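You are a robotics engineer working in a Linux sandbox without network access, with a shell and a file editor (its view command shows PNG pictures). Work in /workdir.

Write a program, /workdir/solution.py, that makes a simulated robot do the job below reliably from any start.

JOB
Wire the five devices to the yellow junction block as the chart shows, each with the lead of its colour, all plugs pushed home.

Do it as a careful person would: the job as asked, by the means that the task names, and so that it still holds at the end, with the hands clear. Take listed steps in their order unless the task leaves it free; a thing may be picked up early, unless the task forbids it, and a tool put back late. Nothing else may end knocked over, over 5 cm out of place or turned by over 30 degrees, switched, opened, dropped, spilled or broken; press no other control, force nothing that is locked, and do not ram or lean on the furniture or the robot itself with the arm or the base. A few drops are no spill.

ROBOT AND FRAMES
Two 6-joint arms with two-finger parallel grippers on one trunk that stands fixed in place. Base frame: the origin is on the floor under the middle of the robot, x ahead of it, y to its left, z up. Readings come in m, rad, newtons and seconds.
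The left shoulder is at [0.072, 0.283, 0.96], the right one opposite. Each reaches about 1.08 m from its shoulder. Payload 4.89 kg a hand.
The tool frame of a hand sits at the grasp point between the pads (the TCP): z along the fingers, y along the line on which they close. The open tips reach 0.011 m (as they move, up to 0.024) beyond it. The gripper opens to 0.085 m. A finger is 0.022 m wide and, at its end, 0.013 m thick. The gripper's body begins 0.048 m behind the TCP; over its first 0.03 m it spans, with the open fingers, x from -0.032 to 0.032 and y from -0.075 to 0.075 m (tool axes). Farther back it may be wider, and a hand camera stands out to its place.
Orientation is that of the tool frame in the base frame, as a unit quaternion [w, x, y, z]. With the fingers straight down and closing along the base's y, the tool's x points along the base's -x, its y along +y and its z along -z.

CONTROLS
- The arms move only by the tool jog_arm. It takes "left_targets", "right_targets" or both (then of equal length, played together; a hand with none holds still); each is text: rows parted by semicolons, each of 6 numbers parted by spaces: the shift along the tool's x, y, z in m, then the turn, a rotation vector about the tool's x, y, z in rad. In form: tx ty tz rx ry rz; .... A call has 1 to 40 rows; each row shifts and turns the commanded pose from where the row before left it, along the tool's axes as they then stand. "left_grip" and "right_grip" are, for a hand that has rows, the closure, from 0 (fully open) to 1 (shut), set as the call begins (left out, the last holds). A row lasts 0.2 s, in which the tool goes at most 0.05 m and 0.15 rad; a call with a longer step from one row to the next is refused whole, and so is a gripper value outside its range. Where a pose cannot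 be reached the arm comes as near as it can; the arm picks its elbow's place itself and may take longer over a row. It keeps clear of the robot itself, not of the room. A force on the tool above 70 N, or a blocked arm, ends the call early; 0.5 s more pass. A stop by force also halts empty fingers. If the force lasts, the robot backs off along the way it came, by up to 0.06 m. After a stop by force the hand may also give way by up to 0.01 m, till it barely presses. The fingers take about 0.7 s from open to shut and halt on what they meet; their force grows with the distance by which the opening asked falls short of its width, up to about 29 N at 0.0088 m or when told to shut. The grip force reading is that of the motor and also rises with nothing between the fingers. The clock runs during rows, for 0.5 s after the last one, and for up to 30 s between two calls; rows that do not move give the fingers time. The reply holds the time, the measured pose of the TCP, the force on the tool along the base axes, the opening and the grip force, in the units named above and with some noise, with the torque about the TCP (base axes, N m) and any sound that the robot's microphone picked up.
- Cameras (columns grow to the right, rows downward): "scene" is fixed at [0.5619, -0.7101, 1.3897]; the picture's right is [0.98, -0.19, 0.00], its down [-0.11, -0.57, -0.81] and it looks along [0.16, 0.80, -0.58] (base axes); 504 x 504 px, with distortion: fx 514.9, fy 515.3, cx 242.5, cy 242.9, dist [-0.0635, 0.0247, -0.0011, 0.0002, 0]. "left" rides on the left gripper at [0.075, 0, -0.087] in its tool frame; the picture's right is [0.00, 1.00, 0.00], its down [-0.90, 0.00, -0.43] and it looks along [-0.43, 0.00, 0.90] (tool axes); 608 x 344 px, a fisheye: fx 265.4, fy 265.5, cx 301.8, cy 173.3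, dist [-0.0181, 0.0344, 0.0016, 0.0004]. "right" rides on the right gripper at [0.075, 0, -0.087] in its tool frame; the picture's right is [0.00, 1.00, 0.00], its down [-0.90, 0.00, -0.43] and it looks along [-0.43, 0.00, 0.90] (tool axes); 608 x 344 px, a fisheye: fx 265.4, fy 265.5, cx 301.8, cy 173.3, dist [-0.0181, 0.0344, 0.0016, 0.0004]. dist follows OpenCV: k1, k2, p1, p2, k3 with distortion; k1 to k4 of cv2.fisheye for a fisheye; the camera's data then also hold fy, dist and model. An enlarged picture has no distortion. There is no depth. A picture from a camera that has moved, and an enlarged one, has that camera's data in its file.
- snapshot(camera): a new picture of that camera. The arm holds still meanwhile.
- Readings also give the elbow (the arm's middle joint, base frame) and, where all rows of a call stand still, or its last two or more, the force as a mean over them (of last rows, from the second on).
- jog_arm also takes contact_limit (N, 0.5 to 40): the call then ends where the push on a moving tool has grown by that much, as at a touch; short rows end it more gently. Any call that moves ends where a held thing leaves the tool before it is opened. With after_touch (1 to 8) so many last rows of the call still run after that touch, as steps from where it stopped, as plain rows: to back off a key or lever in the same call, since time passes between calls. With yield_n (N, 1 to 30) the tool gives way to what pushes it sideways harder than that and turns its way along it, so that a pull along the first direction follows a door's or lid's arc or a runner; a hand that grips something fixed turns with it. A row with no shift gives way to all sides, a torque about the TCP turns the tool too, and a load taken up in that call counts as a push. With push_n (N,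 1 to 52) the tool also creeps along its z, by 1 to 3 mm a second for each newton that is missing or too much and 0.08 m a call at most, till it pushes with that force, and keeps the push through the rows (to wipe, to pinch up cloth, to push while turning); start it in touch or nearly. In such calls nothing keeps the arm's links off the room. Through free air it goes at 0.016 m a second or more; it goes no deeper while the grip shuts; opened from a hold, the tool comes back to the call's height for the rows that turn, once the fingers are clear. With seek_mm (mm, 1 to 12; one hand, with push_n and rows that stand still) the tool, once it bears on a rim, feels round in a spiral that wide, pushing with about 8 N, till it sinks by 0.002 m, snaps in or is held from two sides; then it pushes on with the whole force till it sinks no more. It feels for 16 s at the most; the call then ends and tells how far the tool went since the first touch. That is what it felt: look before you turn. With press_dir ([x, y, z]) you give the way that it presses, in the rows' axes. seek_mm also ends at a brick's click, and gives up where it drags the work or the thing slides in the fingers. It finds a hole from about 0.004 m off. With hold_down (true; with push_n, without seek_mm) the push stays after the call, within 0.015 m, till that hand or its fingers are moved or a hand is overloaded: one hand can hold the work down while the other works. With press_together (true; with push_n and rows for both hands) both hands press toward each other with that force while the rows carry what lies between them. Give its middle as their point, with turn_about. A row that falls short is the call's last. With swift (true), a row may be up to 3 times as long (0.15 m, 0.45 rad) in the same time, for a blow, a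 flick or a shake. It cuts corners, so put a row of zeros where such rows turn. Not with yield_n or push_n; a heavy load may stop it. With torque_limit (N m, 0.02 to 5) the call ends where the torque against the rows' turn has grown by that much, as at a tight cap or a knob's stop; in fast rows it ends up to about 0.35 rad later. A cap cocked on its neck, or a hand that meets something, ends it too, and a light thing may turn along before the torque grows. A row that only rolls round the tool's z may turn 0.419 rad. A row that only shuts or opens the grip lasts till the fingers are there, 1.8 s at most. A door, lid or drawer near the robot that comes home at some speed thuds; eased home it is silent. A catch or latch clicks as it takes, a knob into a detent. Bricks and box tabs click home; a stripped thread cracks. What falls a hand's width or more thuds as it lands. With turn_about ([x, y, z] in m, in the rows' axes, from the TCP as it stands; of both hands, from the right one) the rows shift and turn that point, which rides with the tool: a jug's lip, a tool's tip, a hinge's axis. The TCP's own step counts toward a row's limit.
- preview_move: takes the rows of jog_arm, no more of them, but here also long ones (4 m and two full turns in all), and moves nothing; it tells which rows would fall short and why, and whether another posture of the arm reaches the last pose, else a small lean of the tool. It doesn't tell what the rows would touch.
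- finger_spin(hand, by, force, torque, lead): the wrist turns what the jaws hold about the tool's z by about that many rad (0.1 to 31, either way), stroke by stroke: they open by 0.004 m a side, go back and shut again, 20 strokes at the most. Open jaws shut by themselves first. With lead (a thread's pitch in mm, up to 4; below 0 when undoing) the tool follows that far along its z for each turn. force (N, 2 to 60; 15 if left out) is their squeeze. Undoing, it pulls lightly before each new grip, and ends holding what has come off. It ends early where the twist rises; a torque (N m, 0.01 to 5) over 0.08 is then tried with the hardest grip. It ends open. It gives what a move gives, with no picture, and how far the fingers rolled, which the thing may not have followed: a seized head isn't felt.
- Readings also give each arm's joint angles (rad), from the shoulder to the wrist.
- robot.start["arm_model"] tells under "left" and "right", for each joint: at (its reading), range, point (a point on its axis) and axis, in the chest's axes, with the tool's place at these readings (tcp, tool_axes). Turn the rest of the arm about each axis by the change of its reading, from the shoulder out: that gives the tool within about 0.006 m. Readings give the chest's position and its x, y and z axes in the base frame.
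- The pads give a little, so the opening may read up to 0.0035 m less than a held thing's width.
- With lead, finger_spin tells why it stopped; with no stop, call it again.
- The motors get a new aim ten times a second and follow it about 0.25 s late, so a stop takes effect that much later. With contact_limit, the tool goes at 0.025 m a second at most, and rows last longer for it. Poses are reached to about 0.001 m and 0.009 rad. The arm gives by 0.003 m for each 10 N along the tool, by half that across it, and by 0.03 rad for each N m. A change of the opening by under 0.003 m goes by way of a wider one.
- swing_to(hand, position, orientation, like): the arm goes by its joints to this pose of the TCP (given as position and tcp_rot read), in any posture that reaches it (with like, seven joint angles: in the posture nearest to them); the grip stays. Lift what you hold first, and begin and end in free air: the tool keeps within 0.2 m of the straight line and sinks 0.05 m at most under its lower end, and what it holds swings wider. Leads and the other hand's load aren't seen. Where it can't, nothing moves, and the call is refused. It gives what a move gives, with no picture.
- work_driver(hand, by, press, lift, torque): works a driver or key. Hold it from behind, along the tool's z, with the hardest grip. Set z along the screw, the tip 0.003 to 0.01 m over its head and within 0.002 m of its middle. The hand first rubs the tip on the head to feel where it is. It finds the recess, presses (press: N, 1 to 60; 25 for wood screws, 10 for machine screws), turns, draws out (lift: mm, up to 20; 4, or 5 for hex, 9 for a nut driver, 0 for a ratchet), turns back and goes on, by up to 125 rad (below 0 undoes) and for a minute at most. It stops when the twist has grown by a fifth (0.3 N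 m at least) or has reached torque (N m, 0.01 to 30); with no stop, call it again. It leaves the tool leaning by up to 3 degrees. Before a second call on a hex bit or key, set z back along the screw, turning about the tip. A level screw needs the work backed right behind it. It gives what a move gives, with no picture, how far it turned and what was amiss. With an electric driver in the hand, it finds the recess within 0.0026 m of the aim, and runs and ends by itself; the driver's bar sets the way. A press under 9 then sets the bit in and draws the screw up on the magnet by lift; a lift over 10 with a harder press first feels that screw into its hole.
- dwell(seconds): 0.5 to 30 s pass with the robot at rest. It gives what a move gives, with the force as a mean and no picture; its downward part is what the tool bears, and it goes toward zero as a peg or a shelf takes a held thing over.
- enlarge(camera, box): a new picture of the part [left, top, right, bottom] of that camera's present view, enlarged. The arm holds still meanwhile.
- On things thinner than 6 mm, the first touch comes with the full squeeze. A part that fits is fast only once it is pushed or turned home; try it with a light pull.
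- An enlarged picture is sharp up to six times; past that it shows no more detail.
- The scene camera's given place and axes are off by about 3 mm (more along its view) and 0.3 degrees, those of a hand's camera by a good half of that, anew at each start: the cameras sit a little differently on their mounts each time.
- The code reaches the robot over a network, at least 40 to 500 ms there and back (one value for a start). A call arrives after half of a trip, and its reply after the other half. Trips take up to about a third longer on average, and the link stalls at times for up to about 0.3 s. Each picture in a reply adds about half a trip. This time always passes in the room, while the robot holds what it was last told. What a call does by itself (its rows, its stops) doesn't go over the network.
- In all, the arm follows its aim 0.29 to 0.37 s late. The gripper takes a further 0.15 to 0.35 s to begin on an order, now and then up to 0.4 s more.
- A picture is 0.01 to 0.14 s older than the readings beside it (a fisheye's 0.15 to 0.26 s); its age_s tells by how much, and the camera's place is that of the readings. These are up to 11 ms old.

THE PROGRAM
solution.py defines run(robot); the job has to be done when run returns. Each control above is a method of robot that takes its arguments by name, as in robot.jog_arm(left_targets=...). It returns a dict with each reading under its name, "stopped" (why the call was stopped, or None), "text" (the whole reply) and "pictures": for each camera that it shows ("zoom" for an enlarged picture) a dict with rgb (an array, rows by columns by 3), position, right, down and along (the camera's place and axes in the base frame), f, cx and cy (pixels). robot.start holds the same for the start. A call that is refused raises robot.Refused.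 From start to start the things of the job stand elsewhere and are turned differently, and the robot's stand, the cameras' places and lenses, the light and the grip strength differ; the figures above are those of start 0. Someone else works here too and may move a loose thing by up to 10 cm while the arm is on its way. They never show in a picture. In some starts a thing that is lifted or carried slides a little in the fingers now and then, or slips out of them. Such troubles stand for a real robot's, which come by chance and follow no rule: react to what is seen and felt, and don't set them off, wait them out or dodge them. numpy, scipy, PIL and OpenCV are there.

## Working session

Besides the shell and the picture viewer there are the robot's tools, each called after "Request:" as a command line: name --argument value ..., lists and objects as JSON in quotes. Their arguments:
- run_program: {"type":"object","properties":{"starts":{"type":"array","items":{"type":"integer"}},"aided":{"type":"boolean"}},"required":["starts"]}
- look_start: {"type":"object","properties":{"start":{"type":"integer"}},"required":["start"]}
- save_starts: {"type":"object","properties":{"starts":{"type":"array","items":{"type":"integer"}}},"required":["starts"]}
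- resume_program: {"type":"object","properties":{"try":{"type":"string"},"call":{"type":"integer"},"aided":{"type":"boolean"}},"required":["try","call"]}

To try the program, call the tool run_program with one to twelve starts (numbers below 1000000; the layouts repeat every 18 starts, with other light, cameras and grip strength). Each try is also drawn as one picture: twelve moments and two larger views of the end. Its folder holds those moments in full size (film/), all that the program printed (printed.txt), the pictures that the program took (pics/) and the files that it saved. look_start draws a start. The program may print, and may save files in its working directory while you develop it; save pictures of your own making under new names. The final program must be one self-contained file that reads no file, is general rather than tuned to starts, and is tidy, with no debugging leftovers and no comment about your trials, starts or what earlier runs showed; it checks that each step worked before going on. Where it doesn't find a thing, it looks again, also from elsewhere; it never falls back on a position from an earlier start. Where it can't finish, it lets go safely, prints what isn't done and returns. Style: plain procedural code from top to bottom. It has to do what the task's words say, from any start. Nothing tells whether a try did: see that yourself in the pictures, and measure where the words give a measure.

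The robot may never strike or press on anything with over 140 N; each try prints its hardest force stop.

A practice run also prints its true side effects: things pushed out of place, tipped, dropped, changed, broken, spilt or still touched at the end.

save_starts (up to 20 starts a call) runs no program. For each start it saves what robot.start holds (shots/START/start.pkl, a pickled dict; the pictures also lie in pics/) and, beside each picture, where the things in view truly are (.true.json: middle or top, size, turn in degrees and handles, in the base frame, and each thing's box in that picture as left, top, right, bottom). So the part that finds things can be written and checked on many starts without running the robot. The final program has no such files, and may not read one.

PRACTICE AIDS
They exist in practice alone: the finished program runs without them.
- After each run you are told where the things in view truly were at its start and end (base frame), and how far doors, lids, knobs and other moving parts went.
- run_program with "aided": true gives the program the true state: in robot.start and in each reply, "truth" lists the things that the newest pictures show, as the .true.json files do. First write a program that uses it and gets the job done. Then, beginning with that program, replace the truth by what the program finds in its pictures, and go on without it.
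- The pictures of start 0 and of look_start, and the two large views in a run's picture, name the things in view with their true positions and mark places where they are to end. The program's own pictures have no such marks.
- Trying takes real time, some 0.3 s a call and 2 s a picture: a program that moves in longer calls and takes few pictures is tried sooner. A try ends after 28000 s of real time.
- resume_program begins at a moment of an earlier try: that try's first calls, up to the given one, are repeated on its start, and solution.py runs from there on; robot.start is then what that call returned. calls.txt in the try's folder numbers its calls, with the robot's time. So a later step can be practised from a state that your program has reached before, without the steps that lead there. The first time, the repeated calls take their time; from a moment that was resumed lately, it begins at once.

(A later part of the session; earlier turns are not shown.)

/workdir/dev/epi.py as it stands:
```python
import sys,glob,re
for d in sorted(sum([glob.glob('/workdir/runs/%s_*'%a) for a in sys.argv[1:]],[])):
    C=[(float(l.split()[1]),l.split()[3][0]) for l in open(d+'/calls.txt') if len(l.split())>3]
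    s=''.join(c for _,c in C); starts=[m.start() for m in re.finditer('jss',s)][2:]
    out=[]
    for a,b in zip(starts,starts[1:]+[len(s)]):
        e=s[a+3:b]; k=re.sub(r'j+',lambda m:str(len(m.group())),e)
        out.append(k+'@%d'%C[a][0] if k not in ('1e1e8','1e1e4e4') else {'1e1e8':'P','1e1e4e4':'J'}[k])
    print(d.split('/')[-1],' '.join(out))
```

```bash
cd /workdir && sed -n 800,1140p solution.py
```

```text
def carry(job, hold, pose):
    """Carry what the hand holds to a pose, in an arc over any connected leads."""
    start, arc = job.aim[hold.hand], []
    if distance(pose[0][:2], start[0][:2]) > 0.04:
        level = job.table + TIP_DEPTH + (0.085 if job.seated else 0.06)
        arc = [(np.array([x, y, max(level, z)]), axes) for (x, y, z), axes in (start, pose)]
    return ease(job, hold.hand, *arc, pose) and holds(job, hold)


def lay_down(job, hold, spot):
    """Lay the lead's end down so that its plug lies at spot and points toward the devices, as far as the hand turns."""
    hand = hold.hand
    if not is_empty(job, hand):
        turn = -MOST_TURN * np.sign(wrap(hold.yaw - job.yaw)) if hold.backward else 0.0
        position, axes = within_reach(hand, grasp_pose(spot - hold.behind * heading(job.yaw), job.yaw + turn))
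        position[2] = job.table + TIP_DEPTH + 0.002
        carry(job, hold, (position, axes))
        too_high = job.aim[hand][0][2] - position[2]
        if too_high > 0.005 and not is_empty(job, hand):
            ease(job, hand, shifted(job, hand, -too_high * UP))
    let_go(job, hand, hold.opening)


def lay_out(job, hold, s, side):
    """Lift the lead until it hangs free of all others, and lay it down in a U from s toward one side."""
    if hold.side == -side:  # a lead keeps its bend, so its plugs must keep their sides
        s, side = s + side * U_WIDTH, -side

    def pose(farther, back, height, lean):
        point = mat_point(job, s + side * farther, back, TIP_DEPTH + height - hold.behind)
        return within_reach(hold.hand, (point, tool_axes(job.yaw, lean)))

    rise = [pose(0.08, 0.11, 0.22, LEAN), pose(0, 0.055, HANGING_LENGTH + 0.03, 0.8)]
    back = 0.125 + hold.behind
    descent = [pose(0, back, HANGING_LENGTH - 0.17, LEAN), pose(0.05, back, HANGING_LENGTH - 0.245, LEAN)]
    if not hold.backward and ease(job, hold.hand, *rise) and holds(job, hold):
        ease(job, hold.hand, *descent)
    lay_down(job, hold, mat_point(job, s + side * U_WIDTH, 0.08, PLUG_RADIUS))


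def entry_axes(job, hold, socket):
    """The tool's axes that put the held plug in line with a socket, rolled about it if the arm is short otherwise."""
    way = heading(job.yaw)
    axes = tool_axes(job.yaw, LEAN)
    axes = turned(np.cross(axes @ unit(hold.axis), way)) @ axes
    for roll in (0.0, 0.15, 0.3, 0.45):
        rolled = turned(-SIDE[hold.hand] * roll * way) @ axes
        if reach_left(hold.hand, (socket - COLLAR_END * way - rolled @ hold.centre, rolled)) > 0.015:
            return rolled
    return None


def look_at_hold(job, hold):
    """Measure how the plug sits in the fingers. Gives the picture, or None if it can't be plugged in like that."""
    position, axes = tool_pose(job.reply, hold.hand)
    centre, axis = position + axes @ hold.centre, axes @ unit(hold.axis)
    pic = close_view(job, hold.hand, [centre - 0.036 * axis, centre + 0.064 * axis])
    centre, axis, score = fit_outline(pic, centre, axis, axes[:, 1])
    if score < 0.33:
        return None
    hold.centre, hold.axis = (centre - position) @ axes, axis @ axes
    usual_position, usual_axes = grasp_pose(np.zeros(3), 0.0)
    ahead, _, higher = usual_position + usual_axes @ hold.centre
    return pic if -0.007 < ahead < 0.009 and higher > -0.006 and -0.42 < (usual_axes @ hold.axis)[2] < 0.22 else None


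def find_hole(job, pic, socket):
    """The socket's hole as it shows between the fingers, or else where it was surveyed."""
    marks = socket_marks(pic, socket, job.yaw, (0.03, 0.03), 0.0003, hidden=4)
    return next((mark for mark, score in marks if score > 0.3 and distance(mark, socket) < 0.007), socket)


def push_home(job, hand, tip, search, force):
    """Push along the socket's axis, feeling round for the hole. True if the plug is heard to snap in."""
    way = heading(job.yaw) @ job.aim[hand][1]
    jog(job, {hand: [np.zeros(6)] * 3}, push_n=force, seek_mm=search, press_dir=way.tolist(), turn_about=tip.tolist())
    job.aim[hand] = tool_pose(job.reply, hand)
    return 'snap' in heard(job)


def plug_in(job, hold, name):
    """Push the held plug home in the named socket. If that fails, the hand is back from the face."""
    hand, way = hold.hand, heading(job.yaw)
    socket = job.sockets[hand][name]
    for search in (4, 6, 8):
        axes = entry_axes(job, hold, socket)
        if axes is None or not carry(job, hold, (socket - 0.043 * way - axes @ hold.centre, axes)):
            return False
        pic = look_at_hold(job, hold)
        axes = entry_axes(job, hold, socket)
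        if pic is None or axes is None:
            return False
        hole = find_hole(job, pic, socket)
        tip = hold.centre + PIN_END * unit(hold.axis)
        if not carry(job, hold, (hole - 0.007 * way - axes @ tip, axes)):
            continue
        if push_home(job, hand, tip, search, 15):
            job.seated[name] = SimpleNamespace(hold=hold, pose=job.aim[hand], tip=tip, centre=hole - COLLAR_END * way)
            let_go(job, hand)
            return True
        move(job, {hand: [shifted(job, hand, -0.02 * way)]}, step=0.005)
        if not holds(job, hold):
            return False
    return False


def take_again(job, seat, deeper):
    """Shut the fingers round a seated plug, a little deeper than on the mat. False if something is in their way."""
    hand, (position, axes) = seat.hold.hand, seat.pose
    way = axes[:, 2]
    position = position + ((job.table + SOCKET_HEIGHT - position[2]) / way[2] - PAD_DEPTH) * way
    bring(job, hand, (position - 0.075 * way, axes), left_grip=GRIP_PLUG, right_grip=GRIP_PLUG)
    arrived = ease(job, hand, (position, axes), (position - deeper * UP, axes))
    if arrived:
        set_grip(job, hand, GRIP_SHUT)
    return arrived


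def unplug(job, name):
    """Pull a plug out of its socket, even if it sags there. True if the hand then holds it."""
    hold = job.seated[name].hold
    if not take_again(job, job.seated[name], deeper=0.008):
        return False
    del job.seated[name]
    earlier_pop = job.pop_heard
    move(job, {hold.hand: [shifted(job, hold.hand, -0.03 * heading(job.yaw))]}, step=0.005, contact_limit=20)
    job.pop_heard = earlier_pop
    return ease(job, hold.hand, shifted(job, hold.hand, 0.05 * UP)) and holds(job, hold)


def press_home(job, name):
    """Push a seated plug in once more. If it is no longer where it was put, take it out, to be plugged in anew."""
    seat = job.seated[name]
    hand = seat.hold.hand
    if take_again(job, seat, deeper=0.002):
        if holds(job, seat.hold):
            push_home(job, hand, seat.tip, 1, 20)
        else:
            let_go(job, hand)
            if unplug(job, name):
                lay_down(job, seat.hold, mat_point(job, to_left(job, seat.centre), 0.08, PLUG_RADIUS))
    let_go(job, hand)


def press_all_home(job):
    """Press each seated plug home, and go round once more if one is heard to pop out meanwhile."""
    for _ in range(2):
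        job.pop_heard = False
        for name in sorted(job.seated, key=lambda name: (job.seated[name].hold.hand, job.seated[name].centre[1])):
            press_home(job, name)
        if not job.pop_heard:
            break


def start_over(job, name, s, side):
    """Unplug a lead whose other plug can't be got at, and lay it out afresh."""
    hold = job.seated[name].hold
    if unplug(job, name):
        lay_out(job, hold, s, side)
    else:
        let_go(job, hold.hand)


# ---------------------------------------------------------------- the plan

def socket_place(job, name):
    return job.sockets['left'][name]


def span(job, colour):
    """The s of a lead's two sockets."""
    return sorted(to_left(job, socket_place(job, name)) for name in CHART[colour])


def order_of_work(job, loose):
    """(colour, side): first the lead with the shortest span, then those left and right of it from the inside out."""
    places = {colour: [to_left(job, plug.centre) for plug in loose[colour]] or span(job, colour) for colour in CHART}
    lying = sorted(CHART, key=lambda colour: np.mean(places[colour]))
    first = lying.index(min(CHART, key=lambda colour: np.ptp(span(job, colour))))
    left, right = lying[first + 1:], lying[:first][::-1]
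    return [(lying[first], 0)] + [(colour, 1) for colour in left] + [(colour, -1) for colour in right]


def outward(job, plug, side):
    return side * to_left(job, plug.centre)


def free_from(job, order, colour, side):
    """How far out the lead has to lie, so that those connected before it will not cover it."""
    colours = [colour for colour, _ in order]
    earlier = [side * s for other in colours[:colours.index(colour)] for s in span(job, other)]
    return max(earlier) + 0.04 if earlier else min(side * s for s in span(job, colour)) - 0.03


def awkward(job, plugs):
    """True unless both of a lead's plugs are in sight, point ahead and have room for the fingers."""
    return len(plugs) < 2 or any(points_back(job, plug.yaw) or plug_trouble(job, plug) > 50 for plug in plugs)


def lead_in_the_way(job, order, loose, current):
    """The lead to lay out next, so that all lie side by side in their order: (colour, where to, side) or None.

    The outermost lead that lies too far in comes first, then the current one if it lies far off or awkwardly.
    """
    badly_placed = None
    for side in (1, -1):
        too_far_in, edge = None, -np.inf
        for colour, own_side in order:
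            if own_side == -side or not loose[colour]:
                continue
            places = sorted(outward(job, plug, side) for plug in loose[colour])
            limit = max(edge + 0.04, free_from(job, order, colour, side))
            lane, edge = limit + 0.03, places[-1]
            if seated_end(job, colour) or job.moves[colour] >= MOST_MOVES:
                continue
            if colour != current and places[0] < limit < 0.46:
                too_far_in, edge = (colour, side * lane, side), lane + U_WIDTH + 0.02
            elif own_side == 0 and places[-1] > lane + U_WIDTH + 0.1:
                badly_placed, edge = (colour, side * (lane + U_WIDTH), -side), lane + U_WIDTH + 0.02
            elif colour == current and badly_placed is None and awkward(job, loose[colour]):
                badly_placed = colour, side * lane, side
        if too_far_in:
            return too_far_in
    return badly_placed


def hindrance(job, plug):
    """Grows with a plug's bad place or heading, with failed tries to take it, and with doubt that it is a plug."""
    trouble = min(plug_trouble(job, plug), 100) + 200 * points_back(job, plug.yaw)
    return trouble / 400 + 0.1 * times_among(plug, job.not_taken) + 2 * max(0.75 - plug.score, 0)


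def next_connection(job, colour, plugs):
    """The plug and socket to join next: a short way that neither drags nor covers the lead's other plug."""
    def cost(choice):
        plug, name = choice
        start, end = to_left(job, plug.centre), to_left(job, socket_place(job, name))
        total = abs(end - start) + hindrance(job, plug)
        for other in plugs:
            if other is not plug:
                toward = np.sign(to_left(job, other.centre) - start)
                total += 3 * max(distance(other.centre, mat_point(job, end, COLLAR_END)) - LEAD_REACH, 0)
                total += 0.5 * (toward * (to_left(job, other.centre) - end) < 0.04)
                total += 0.15 * (toward * (np.mean(span(job, colour)) - end) < 0)
        return total
    return min(((plug, name) for plug in plugs for name in open_sockets(job, colour)), key=cost)


def seated_end(job, colour):
    """The socket that already holds one of the lead's plugs, or None."""
    return next((name for name in CHART[colour] if name in job.seated), None)


def make_room(job, plugs, s, side):
    """Lay a lead out from s outward, by its outer plug if that can be had. True if the hand got hold of it."""
    plug = min(plugs, key=lambda plug: hindrance(job, plug) - 2.5 * outward(job, plug, side))
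    job.moves[plug.colour] += 1
    hold = pick_up(job, choose_hand(job, plug, mat_point(job, s, 0.05, 0.25)), plug)
    if hold:
        lay_out(job, hold, s, side)
    else:
        job.not_taken.append(plug)
    return hold is not None


def connect(job, views, plug, name):
    """Put a plug in its socket, or else lay it where it is easier to take. True if the hand got hold of it."""
    hold = pick_up(job, choose_hand(job, plug, socket_place(job, name)), plug)
    if hold is None:
        job.not_taken.append(plug)
    elif not hold.behind and not hold.backward and plug_in(job, hold, name):
        job.setbacks = 0
    else:
        other = seated_end(job, plug.colour)
        tether = job.seated[other].centre if other else None
        lay_down(job, hold, bare_spot(job, views, to_left(job, job.aim[hold.hand][0]), tether))
    return hold is not None


def lead_in_turn(job, order):
    """The first lead that is neither connected nor given up, as (colour, side), or None."""
    return next(((colour, side or 1) for colour, side in order
                 if open_sockets(job, colour) and job.tries[colour] < MOST_TRIES), None)


def work_on(job, order, colour, side):
    """Look at the mat and take the next step toward connecting a lead. True if a hand got hold of something."""
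    views = look_over_mat(job, job.misses_in_row)
    patient = job.misses_in_row < 2
    loose = loose_plugs(job, views, 0.55 if patient else 0.42)
    if job.setbacks >= 5 and seated_end(job, colour):
        job.setbacks = 0
        start_over(job, seated_end(job, colour), side * (free_from(job, order, colour, side) + 0.03), side)
        return True
    in_the_way = lead_in_the_way(job, order, loose, colour)
    if in_the_way:
        return make_room(job, loose[in_the_way[0]], *in_the_way[1:])
    job.tries[colour] += 1
    job.setbacks += 1
    if len(loose[colour]) < (len(open_sockets(job, colour)) if patient else 1):
        return False
    return connect(job, views, *next_connection(job, colour, loose[colour]))


def wire_up(job):
    views = look_over_mat(job, 0)
    order = order_of_work(job, loose_plugs(job, views, 0.55))
    feel_table(job, views)
    while turn := lead_in_turn(job, order):
        got_hold = work_on(job, order, *turn)
        job.misses_in_row = 0 if got_hold else job.misses_in_row + 1
        if job.pop_heard or not lead_in_turn(job, order):
            press_all_home(job)


def run(robot):
    job = SimpleNamespace(
        robot=robot, reply=robot.start, last_picture={},
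        aim={hand: tool_pose(robot.start, hand) for hand in SIDE},
        sockets={},  # by hand and name, as that hand's camera sees them
        seated={},  # by socket, how its plug was put in
        not_there=[], not_taken=[], misses=[],  # plugs not found again, plugs not got, places of failed grasps
        misses_in_row=0, setbacks=0, pop_heard=False,
        moves=dict.fromkeys(CHART, 0), tries=dict.fromkeys(CHART, 0))
    try:
        block = locate_block(job)
        if block is not None and survey_sockets(job, block):
            wire_up(job)
        else:
            print('The block and its sockets were not found.')
    except robot.Refused as refusal:
        print('The robot refused a call:', refusal)
        for hand in SIDE:
            set_grip(job, hand, GRIP_PLUG)
            ease(job, hand, shifted(job, hand, 0.1 * UP))
    move(job, {hand: [rest_pose(hand)] for hand in SIDE})
    undone = ['%s lead to %s' % (colour, name) for colour in CHART for name in open_sockets(job, colour)]
    print('Not done: ' + ', '.join(undone) + '.' if undone else 'All five devices are wired.')
```

View /workdir/start0/pics/000_scene.png

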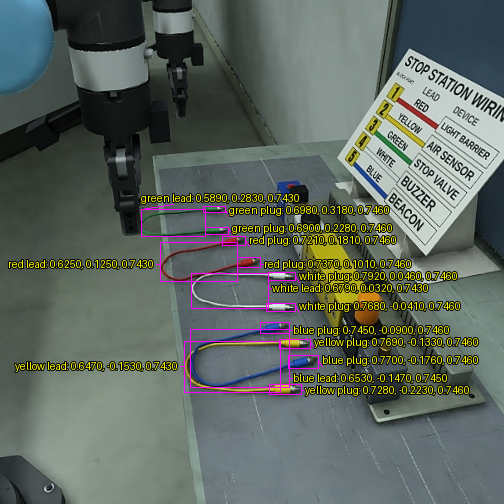

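Request:
run_program --starts '[3600,3727,3854,3981,4108,4235,4362,4489,4616]' --aided false

```text
start 3600: the program ran to its end; ended at 1327 s after 324 calls; force stops 0; side effects: none; picture: runs/025_start3600/film.png
truly, at the start (base frame, m): green lead middle [0.589, 0.283, 0.743]; green plug middle [0.698, 0.318, 0.746], turned -95.0 degrees; green plug middle [0.69, 0.228, 0.746], turned -95.0 degrees; red lead middle [0.625, 0.125, 0.743]; red plug middle [0.721, 0.181, 0.746], turned -82.0 degrees; red plug middle [0.737, 0.101, 0.746], turned -82.0 degrees; white lead middle [0.679, 0.032, 0.743]; white plug middle [0.792, 0.046, 0.746], turned -107.0 degrees; white plug middle [0.768, -0.041, 0.746], turned -105.0 degrees; blue lead middle [0.653, -0.147, 0.745]; blue plug middle [0.745, -0.09, 0.746], turned -85.0 degrees; blue plug middle [0.77, -0.176, 0.746], turned -84.0 degrees; yellow lead middle [0.647, -0.153, 0.743]; yellow plug middle [0.769, -0.133, 0.746], turned -103.0 degrees; yellow plug middle [0.728, -0.223, 0.746], turned -100.0 degrees
truly, at the end (base frame, m): green lead middle [0.74, 0.074, 0.777]; green plug middle [0.824, -0.035, 0.785], turned -91.0 degrees; green plug middle [0.824, 0.18, 0.785], turned -90.0 degrees; red lead middle [0.732, 0.146, 0.765]; red plug middle [0.824, 0.25, 0.785], turned -90.0 degrees; red plug middle [0.824, 0.045, 0.785], turned -91.0 degrees; white lead middle [0.73, 0.018, 0.763]; white plug middle [0.824, 0.11, 0.785], turned -90.0 degrees; white plug middle [0.824, -0.075, 0.785], turned -90.0 degrees; blue lead middle [0.722, -0.145, 0.762]; blue plug middle [0.824, -0.115, 0.785], turned -90.0 degrees; blue plug middle [0.824, -0.18, 0.784], turned -91.0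 degrees; yellow lead middle [0.747, -0.121, 0.778]; yellow plug middle [0.824, -0.25, 0.785], turned -91.0 degrees; yellow plug middle [0.824, 0.005, 0.785], turned -90.0 degrees
All five devices are wired.

start 3727: the program ran to its end; ended at 1175 s after 323 calls; force stops 0; side effects: none; picture: runs/025_start3727/film.png
truly, at the start (base frame, m): green lead middle [0.639, 0.27, 0.743]; green plug middle [0.753, 0.27, 0.746], turned -113.0 degrees; green plug middle [0.718, 0.188, 0.746], turned -114.0 degrees; red lead middle [0.679, 0.221, 0.744]; red plug middle [0.793, 0.205, 0.746], turned -121.0 degrees; red plug middle [0.745, 0.128, 0.746], turned -121.0 degrees; white lead middle [0.735, 0.055, 0.743]; white plug middle [0.842, 0.095, 0.746], turned -92.0 degrees; white plug middle [0.838, 0.005, 0.746], turned -92.0 degrees; blue lead middle [0.636, -0.015, 0.743]; blue plug middle [0.723, 0.058, 0.747], turned -72.0 degrees; blue plug middle [0.75, -0.028, 0.746], turned -73.0 degrees; yellow lead middle [0.715, -0.26, 0.743]; yellow plug middle [0.781, -0.166, 0.746], turned -58.0 degrees; yellow plug middle [0.829, -0.242, 0.746], turned -58.0 degrees
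truly, at the end (base frame, m): green lead middle [0.789, 0.125, 0.776]; green plug middle [0.874, 0.016, 0.785], turned -91.0 degrees; green plug middle [0.874, 0.23, 0.785], turned -90.0 degrees; red lead middle [0.782, 0.197, 0.765]; red plug middle [0.874, 0.3, 0.785], turned -90.0 degrees; red plug middle [0.874, 0.095, 0.785], turned -91.0 degrees; white lead middle [0.78, 0.067, 0.763]; white plug middle [0.874, 0.16, 0.785], turned -90.0 degrees; white plug middle [0.874, -0.025, 0.785], turned -90.0 degrees; blue lead middle [0.772, -0.099, 0.764]; blue plug middle [0.874, -0.065, 0.785], turned -90.0 degrees; blue plug middle [0.874, -0.13, 0.785], turned -90.0 degrees; yellow lead middle [0.797, -0.072, 0.78]; yellow plug middle [0.874, -0.2, 0.785], turned -91.0 degrees; yellow plug middle [0.874, 0.055, 0.785], turned -89.0 degrees
All five devices are wired.

start 3854: the program ran to its end; ended at 1134 s after 329 calls; force stops 0; side effects: none; picture: runs/025_start3854/film.png
truly, at the start (base frame, m): green lead middle [0.65, 0.1, 0.743]; green plug middle [0.76, 0.13, 0.746], turned -98.0 degrees; green plug middle [0.748, 0.041, 0.746], turned -98.0 degrees; red lead middle [0.623, -0.078, 0.743]; red plug middle [0.718, -0.014, 0.746], turned -79.0 degrees; red plug middle [0.735, -0.103, 0.746], turned -79.0 degrees; white lead middle [0.691, -0.196, 0.743]; white plug middle [0.796, -0.152, 0.746], turned -91.0 degrees; white plug middle [0.796, -0.242, 0.746], turned -90.0 degrees; blue lead middle [0.646, -0.237, 0.744]; blue plug middle [0.757, -0.203, 0.746], turned -93.0 degrees; blue plug middle [0.745, -0.291, 0.746], turned -96.0 degrees; yellow lead middle [0.573, -0.321, 0.743]; yellow plug middle [0.67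, -0.259, 0.747], turned -77.0 degrees; yellow plug middle [0.684, -0.348, 0.746], turned -82.0 degrees
truly, at the end (base frame, m): green lead middle [0.74, -0.026, 0.777]; green plug middle [0.824, -0.135, 0.785], turned -91.0 degrees; green plug middle [0.824, 0.08, 0.785], turned -90.0 degrees; red lead middle [0.733, 0.046, 0.763]; red plug middle [0.824, 0.15, 0.785], turned -89.0 degrees; red plug middle [0.824, -0.055, 0.785], turned -90.0 degrees; white lead middle [0.73, -0.083, 0.763]; white plug middle [0.824, 0.01, 0.785], turned -90.0 degrees; white plug middle [0.824, -0.175, 0.785], turned -90.0 degrees; blue lead middle [0.722, -0.248, 0.763]; blue plug middle [0.824, -0.215, 0.785], turned -90.0 degrees; blue plug middle [0.824, -0.28, 0.785], turned -90.0 degrees; yellow lead middle [0.748, -0.222, 0.782]; yellow plug middle [0.824, -0.35, 0.785], turned -91.0 degrees; yellow plug middle [0.824, -0.095, 0.785], turned -90.0 degrees
All five devices are wired.

start 3981: the program ran to its end; ended at 908 s after 267 calls; force stops 0; side effects: none; picture: runs/025_start3981/film.png
truly, at the start (base frame, m): green lead middle [0.636, 0.048, 0.743]; green plug middle [0.722, 0.126, 0.746], turned -71.0 degrees; green plug middle [0.746, 0.042, 0.746], turned -68.0 degrees; red lead middle [0.686, 0.045, 0.744]; red plug middle [0.795, 0.084, 0.746], turned -95.0 degrees; red plug middle [0.786, -0.006, 0.746], turned -90.0 degrees; white lead middle [0.656, -0.165, 0.743]; white plug middle [0.704, -0.074, 0.746], turned -59.0 degrees; white plug middle [0.776, -0.134, 0.746], turned -56.0 degrees; blue lead middle [0.654, -0.195, 0.745]; blue plug middle [0.768, -0.193, 0.747], turned -110.0 degrees; blue plug middle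 [0.734, -0.275, 0.746], turned -113.0 degrees; yellow lead middle [0.649, -0.405, 0.743]; yellow plug middle [0.756, -0.363, 0.746], turned -92.0 degrees; yellow plug middle [0.753, -0.453, 0.746], turned -92.0 degrees
truly, at the end (base frame, m): green lead middle [0.74, -0.026, 0.777]; green plug middle [0.824, -0.135, 0.785], turned -91.0 degrees; green plug middle [0.824, 0.08, 0.785], turned -90.0 degrees; red lead middle [0.732, 0.046, 0.764]; red plug middle [0.824, 0.15, 0.785], turned -90.0 degrees; red plug middle [0.824, -0.055, 0.785], turned -90.0 degrees; white lead middle [0.73, -0.084, 0.763]; white plug middle [0.824, 0.01, 0.785], turned -90.0 degrees; white plug middle [0.824, -0.175, 0.785], turned -90.0 degrees; blue lead middle [0.722, -0.247, 0.763]; blue plug middle [0.824, -0.215, 0.785], turned -90.0 degrees; blue plug middle [0.824, -0.28, 0.785], turned -90.0 degrees; yellow lead middle [0.748, -0.222, 0.782]; yellow plug middle [0.824, -0.35, 0.785], turned -90.0 degrees; yellow plug middle [0.824, -0.095, 0.785], turned -90.0 degrees
All five devices are wired.

start 4108: the program ran to its end; ended at 1111 s after 296 calls; force stops 0; side effects: none; picture: runs/025_start4108/film.png
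truly, at the start (base frame, m): green lead middle [0.679, 0.199, 0.743]; green plug middle [0.764, 0.275, 0.746], turned -71.0 degrees; green plug middle [0.793, 0.189, 0.746], turned -71.0 degrees; red lead middle [0.593, -0.067, 0.743]; red plug middle [0.683, 0.005, 0.746], turned -75.0 degrees; red plug middle [0.706, -0.082, 0.746], turned -75.0 degrees; white lead middle [0.671, -0.222, 0.743]; white plug middle [0.76, -0.152, 0.746], turned -79.0 degrees; white plug middle [0.784, -0.239, 0.746], turned -73.0 degrees; blue lead middle [0.644, -0.242, 0.744]; blue plug middle [0.747, -0.207, 0.746], turned -95.0 degrees; blue plug middle [0.752, -0.285, 0.746], turned -93.0 degrees; yellow lead middle [0.619, -0.411, 0.743]; yellow plug middle [0.711, -0.343, 0.746], turned -77.0 degrees; yellow plug middle [0.732, -0.43, 0.746], turned -77.0 degrees
truly, at the end (base frame, m): green lead middle [0.74, -0.026, 0.777]; green plug middle [0.824, -0.135, 0.785], turned -92.0 degrees; green plug middle [0.824, 0.08, 0.785], turned -90.0 degrees; red lead middle [0.733, 0.046, 0.764]; red plug middle [0.824, 0.15, 0.785], turned -90.0 degrees; red plug middle [0.824, -0.055, 0.785], turned -90.0 degrees; white lead middle [0.73, -0.083, 0.762]; white plug middle [0.824, 0.01, 0.785], turned -90.0 degrees; white plug middle [0.824, -0.175, 0.785], turned -90.0 degrees; blue lead middle [0.722, -0.249, 0.764]; blue plug middle [0.824, -0.215, 0.785], turned -89.0 degrees; blue plug middle [0.824, -0.28, 0.785], turned -90.0 degrees; yellow lead middle [0.752, -0.223, 0.783]; yellow plug middle [0.824, -0.35, 0.785], turned -91.0 degrees; yellow plug middle [0.824, -0.095, 0.785], turned -89.0 degrees
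All five devices are wired.

start 4235: the program ran to its end; ended at 950 s after 277 calls; force stops 0; side effects: none; picture: runs/025_start4235/film.png
truly, at the start (base frame, m): green lead middle [0.721, 0.282, 0.743]; green plug middle [0.814, 0.348, 0.746], turned -78.0 degrees; green plug middle [0.833, 0.26, 0.746], turned -78.0 degrees; red lead middle [0.725, 0.119, 0.743]; red plug middle [0.809, 0.197, 0.746], turned -70.0 degrees; red plug middle [0.839, 0.112, 0.746], turned -70.0 degrees; white lead middle [0.708, 0.002, 0.743]; white plug middle [0.818, 0.036, 0.746], turned -96.0 degrees; white plug middle [0.808, -0.054, 0.746], turned -96.0 degrees; blue lead middle [0.675, -0.175, 0.743]; blue plug middle [0.762, -0.101, 0.746], turned -73.0 degrees; blue plug middle [0.788, -0.187, 0.746], turned -73.0 degrees; yellow lead middle [0.732, -0.263, 0.743]; yellow plug middle [0.842, -0.232, 0.746], turned -97.0 degrees; yellow plug middle [0.83, -0.321, 0.746], turned -97.0 degrees
truly, at the end (base frame, m): green lead middle [0.79, 0.074, 0.777]; green plug middle [0.874, -0.035, 0.785], turned -90.0 degrees; green plug middle [0.874, 0.18, 0.785], turned -90.0 degrees; red lead middle [0.782, 0.147, 0.764]; red plug middle [0.874, 0.25, 0.785], turned -89.0 degrees; red plug middle [0.874, 0.045, 0.785], turned -90.0 degrees; white lead middle [0.78, 0.017, 0.763]; white plug middle [0.874, 0.11, 0.785], turned -90.0 degrees; white plug middle [0.874, -0.075, 0.785], turned -90.0 degrees; blue lead middle [0.771, -0.148, 0.763]; blue plug middle [0.874, -0.115, 0.785], turned -90.0 degrees; blue plug middle [0.874, -0.18, 0.784], turned -91.0 degrees; yellow lead middle [0.8, -0.122, 0.782]; yellow plug middle [0.874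, -0.25, 0.785], turned -91.0 degrees; yellow plug middle [0.874, 0.005, 0.785], turned -90.0 degrees
All five devices are wired.

start 4362: the program ran to its end; ended at 887 s after 265 calls; force stops 0; side effects: none; picture: runs/025_start4362/film.png
truly, at the start (base frame, m): green lead middle [0.619, 0.242, 0.742]; green plug middle [0.731, 0.267, 0.746], turned -100.0 degrees; green plug middle [0.714, 0.179, 0.747], turned -100.0 degrees; red lead middle [0.702, 0.17, 0.743]; red plug middle [0.802, 0.226, 0.746], turned -84.0 degrees; red plug middle [0.812, 0.137, 0.746], turned -84.0 degrees; white lead middle [0.688, 0.041, 0.743]; white plug middle [0.79, 0.095, 0.746], turned -85.0 degrees; white plug middle [0.797, 0.005, 0.746], turned -85.0 degrees; blue lead middle [0.716, -0.09, 0.743]; blue plug middle [0.825, -0.055, 0.746], turned -95.0 degrees; blue plug middle [0.817, -0.144, 0.746], turned -95.0 degrees; yellow lead middle [0.704, -0.276, 0.743]; yellow plug middle [0.801, -0.216, 0.746], turned -81.0 degrees; yellow plug middle [0.814, -0.305, 0.746], turned -81.0 degrees
truly, at the end (base frame, m): green lead middle [0.79, 0.124, 0.778]; green plug middle [0.874, 0.015, 0.785], turned -91.0 degrees; green plug middle [0.874, 0.23, 0.785], turned -90.0 degrees; red lead middle [0.782, 0.197, 0.764]; red plug middle [0.874, 0.3, 0.785], turned -90.0 degrees; red plug middle [0.874, 0.095, 0.785], turned -91.0 degrees; white lead middle [0.78, 0.067, 0.763]; white plug middle [0.874, 0.16, 0.785], turned -90.0 degrees; white plug middle [0.874, -0.025, 0.785], turned -90.0 degrees; blue lead middle [0.772, -0.099, 0.764]; blue plug middle [0.874, -0.065, 0.785], turned -90.0 degrees; blue plug middle [0.874, -0.13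, 0.785], turned -90.0 degrees; yellow lead middle [0.8, -0.073, 0.783]; yellow plug middle [0.874, -0.2, 0.785], turned -91.0 degrees; yellow plug middle [0.874, 0.055, 0.785], turned -89.0 degrees
All five devices are wired.

start 4489: the program ran to its end; ended at 1012 s after 300 calls; force stops 0; side effects: none; picture: runs/025_start4489/film.png
truly, at the start (base frame, m): green lead middle [0.737, 0.306, 0.743]; green plug middle [0.844, 0.346, 0.746], turned -92.0 degrees; green plug middle [0.841, 0.256, 0.746], turned -92.0 degrees; red lead middle [0.681, 0.165, 0.743]; red plug middle [0.795, 0.157, 0.746], turned -117.0 degrees; red plug middle [0.754, 0.077, 0.746], turned -117.0 degrees; white lead middle [0.724, 0.012, 0.743]; white plug middle [0.826, 0.067, 0.746], turned -87.0 degrees; white plug middle [0.831, -0.023, 0.746], turned -87.0 degrees; blue lead middle [0.671, -0.085, 0.743]; blue plug middle [0.786, -0.083, 0.746], turned -113.0 degrees; blue plug middle [0.751, -0.167, 0.746], turned -113.0 degrees; yellow lead middle [0.673, -0.28, 0.743]; yellow plug middle [0.783, -0.246, 0.746], turned -96.0 degrees; yellow plug middle [0.773, -0.336, 0.746], turned -96.0 degrees
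truly, at the end (base frame, m): green lead middle [0.79, 0.074, 0.776]; green plug middle [0.874, -0.035, 0.785], turned -90.0 degrees; green plug middle [0.874, 0.18, 0.785], turned -90.0 degrees; red lead middle [0.783, 0.146, 0.762]; red plug middle [0.873, 0.25, 0.784], turned -90.0 degrees; red plug middle [0.874, 0.045, 0.785], turned -90.0 degrees; white lead middle [0.779, 0.014, 0.763]; white plug middle [0.874, 0.11, 0.785], turned -89.0 degrees; white plug middle [0.874, -0.075, 0.785], turned -90.0 degrees; blue lead middle [0.771, -0.149, 0.763]; blue plug middle [0.874, -0.115, 0.785], turned -90.0 degrees; blue plug middle [0.874, -0.18, 0.785], turned -90.0 degrees; yellow lead middle [0.799, -0.122, 0.782]; yellow plug middle [0.874, -0.25, 0.785], turned -91.0 degrees; yellow plug middle [0.874, 0.005, 0.785], turned -90.0 degrees
All five devices are wired.

start 4616: the program ran to its end; ended at 905 s after 264 calls; force stops 0; side effects: none; picture: runs/025_start4616/film.png
truly, at the start (base frame, m): green lead middle [0.698, 0.388, 0.743]; green plug middle [0.812, 0.397, 0.746], turned -109.0 degrees; green plug middle [0.783, 0.311, 0.746], turned -109.0 degrees; red lead middle [0.675, 0.229, 0.743]; red plug middle [0.788, 0.245, 0.746], turned -105.0 degrees; red plug middle [0.765, 0.158, 0.746], turned -105.0 degrees; white lead middle [0.658, 0.048, 0.743]; white plug middle [0.765, 0.087, 0.746], turned -93.0 degrees; white plug middle [0.76, -0.003, 0.746], turned -93.0 degrees; blue lead middle [0.639, -0.112, 0.743]; blue plug middle [0.737, -0.053, 0.746], turned -83.0 degrees; blue plug middle [0.749, -0.143, 0.746], turned -83.0 degrees; yellow lead middle [0.652, -0.243, 0.743]; yellow plug middle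 [0.758, -0.2, 0.746], turned -91.0 degrees; yellow plug middle [0.757, -0.29, 0.746], turned -91.0 degrees
truly, at the end (base frame, m): green lead middle [0.74, 0.124, 0.778]; green plug middle [0.824, 0.015, 0.785], turned -91.0 degrees; green plug middle [0.824, 0.23, 0.785], turned -90.0 degrees; red lead middle [0.732, 0.197, 0.765]; red plug middle [0.824, 0.3, 0.785], turned -90.0 degrees; red plug middle [0.824, 0.095, 0.785], turned -91.0 degrees; white lead middle [0.73, 0.066, 0.763]; white plug middle [0.824, 0.16, 0.785], turned -89.0 degrees; white plug middle [0.824, -0.025, 0.785], turned -90.0 degrees; blue lead middle [0.722, -0.098, 0.764]; blue plug middle [0.824, -0.065, 0.785], turned -90.0 degrees; blue plug middle [0.824, -0.13, 0.785], turned -90.0 degrees; yellow lead middle [0.747, -0.072, 0.782]; yellow plug middle [0.824, -0.2, 0.785], turned -90.0 degrees; yellow plug middle [0.824, 0.055, 0.786], turned -89.0 degrees
All five devices are wired.
```

```bash
cd /workdir && ls runs | tail -12 && cat src/[1-9]*.py | grep -v '# DEV$' | diff - solution.py && echo "solution.py is the final build" && md5sum solution.py && cp solution.py dev/final_b.py && python3 dev/epi.py 025; ls runs/025_start3600
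```

```text
024_start1915
024_start2931
024_start90
025_start3600
025_start3727
025_start3854
025_start3981
025_start4108
025_start4235
025_start4362
025_start4489
025_start4616
solution.py is the final build
0961bdd098cf1ad041232108e7f0e77d  solution.py
025_start3600 P P P 1e9@252 J P J J J J J J J 1e9@808 J 1e1e4e66@927
025_start3727 P P P P J 1e1e6@338 P J J J J J J J J 1e1e4e65@799
025_start3854 P P P P P J 1e1e6@394 J J J J J 1e1e4e4e4@616 J J 1e1e4e66@768
025_start3981 P P J J J J J J J J J 1e1e4e67@543
025_start4108 P P P P J J J J J J J J J 1e1e4e66@728
025_start4235 1e1e5@30 P P J J J J J J J J J 1e1e4e65@583
025_start4362 P P J J J J J J J J J 1e1e4e65@526
025_start4489 P P J J J J J J J 1e1e6@458 1e1e3@487 1e7@510 J J 1e1e4e65@645
025_start4616 1e9@29 P J J J J J J J J J 1e1e4e65@537
calls.txt
film
film.png
pics
printed.txt
solution.py
```

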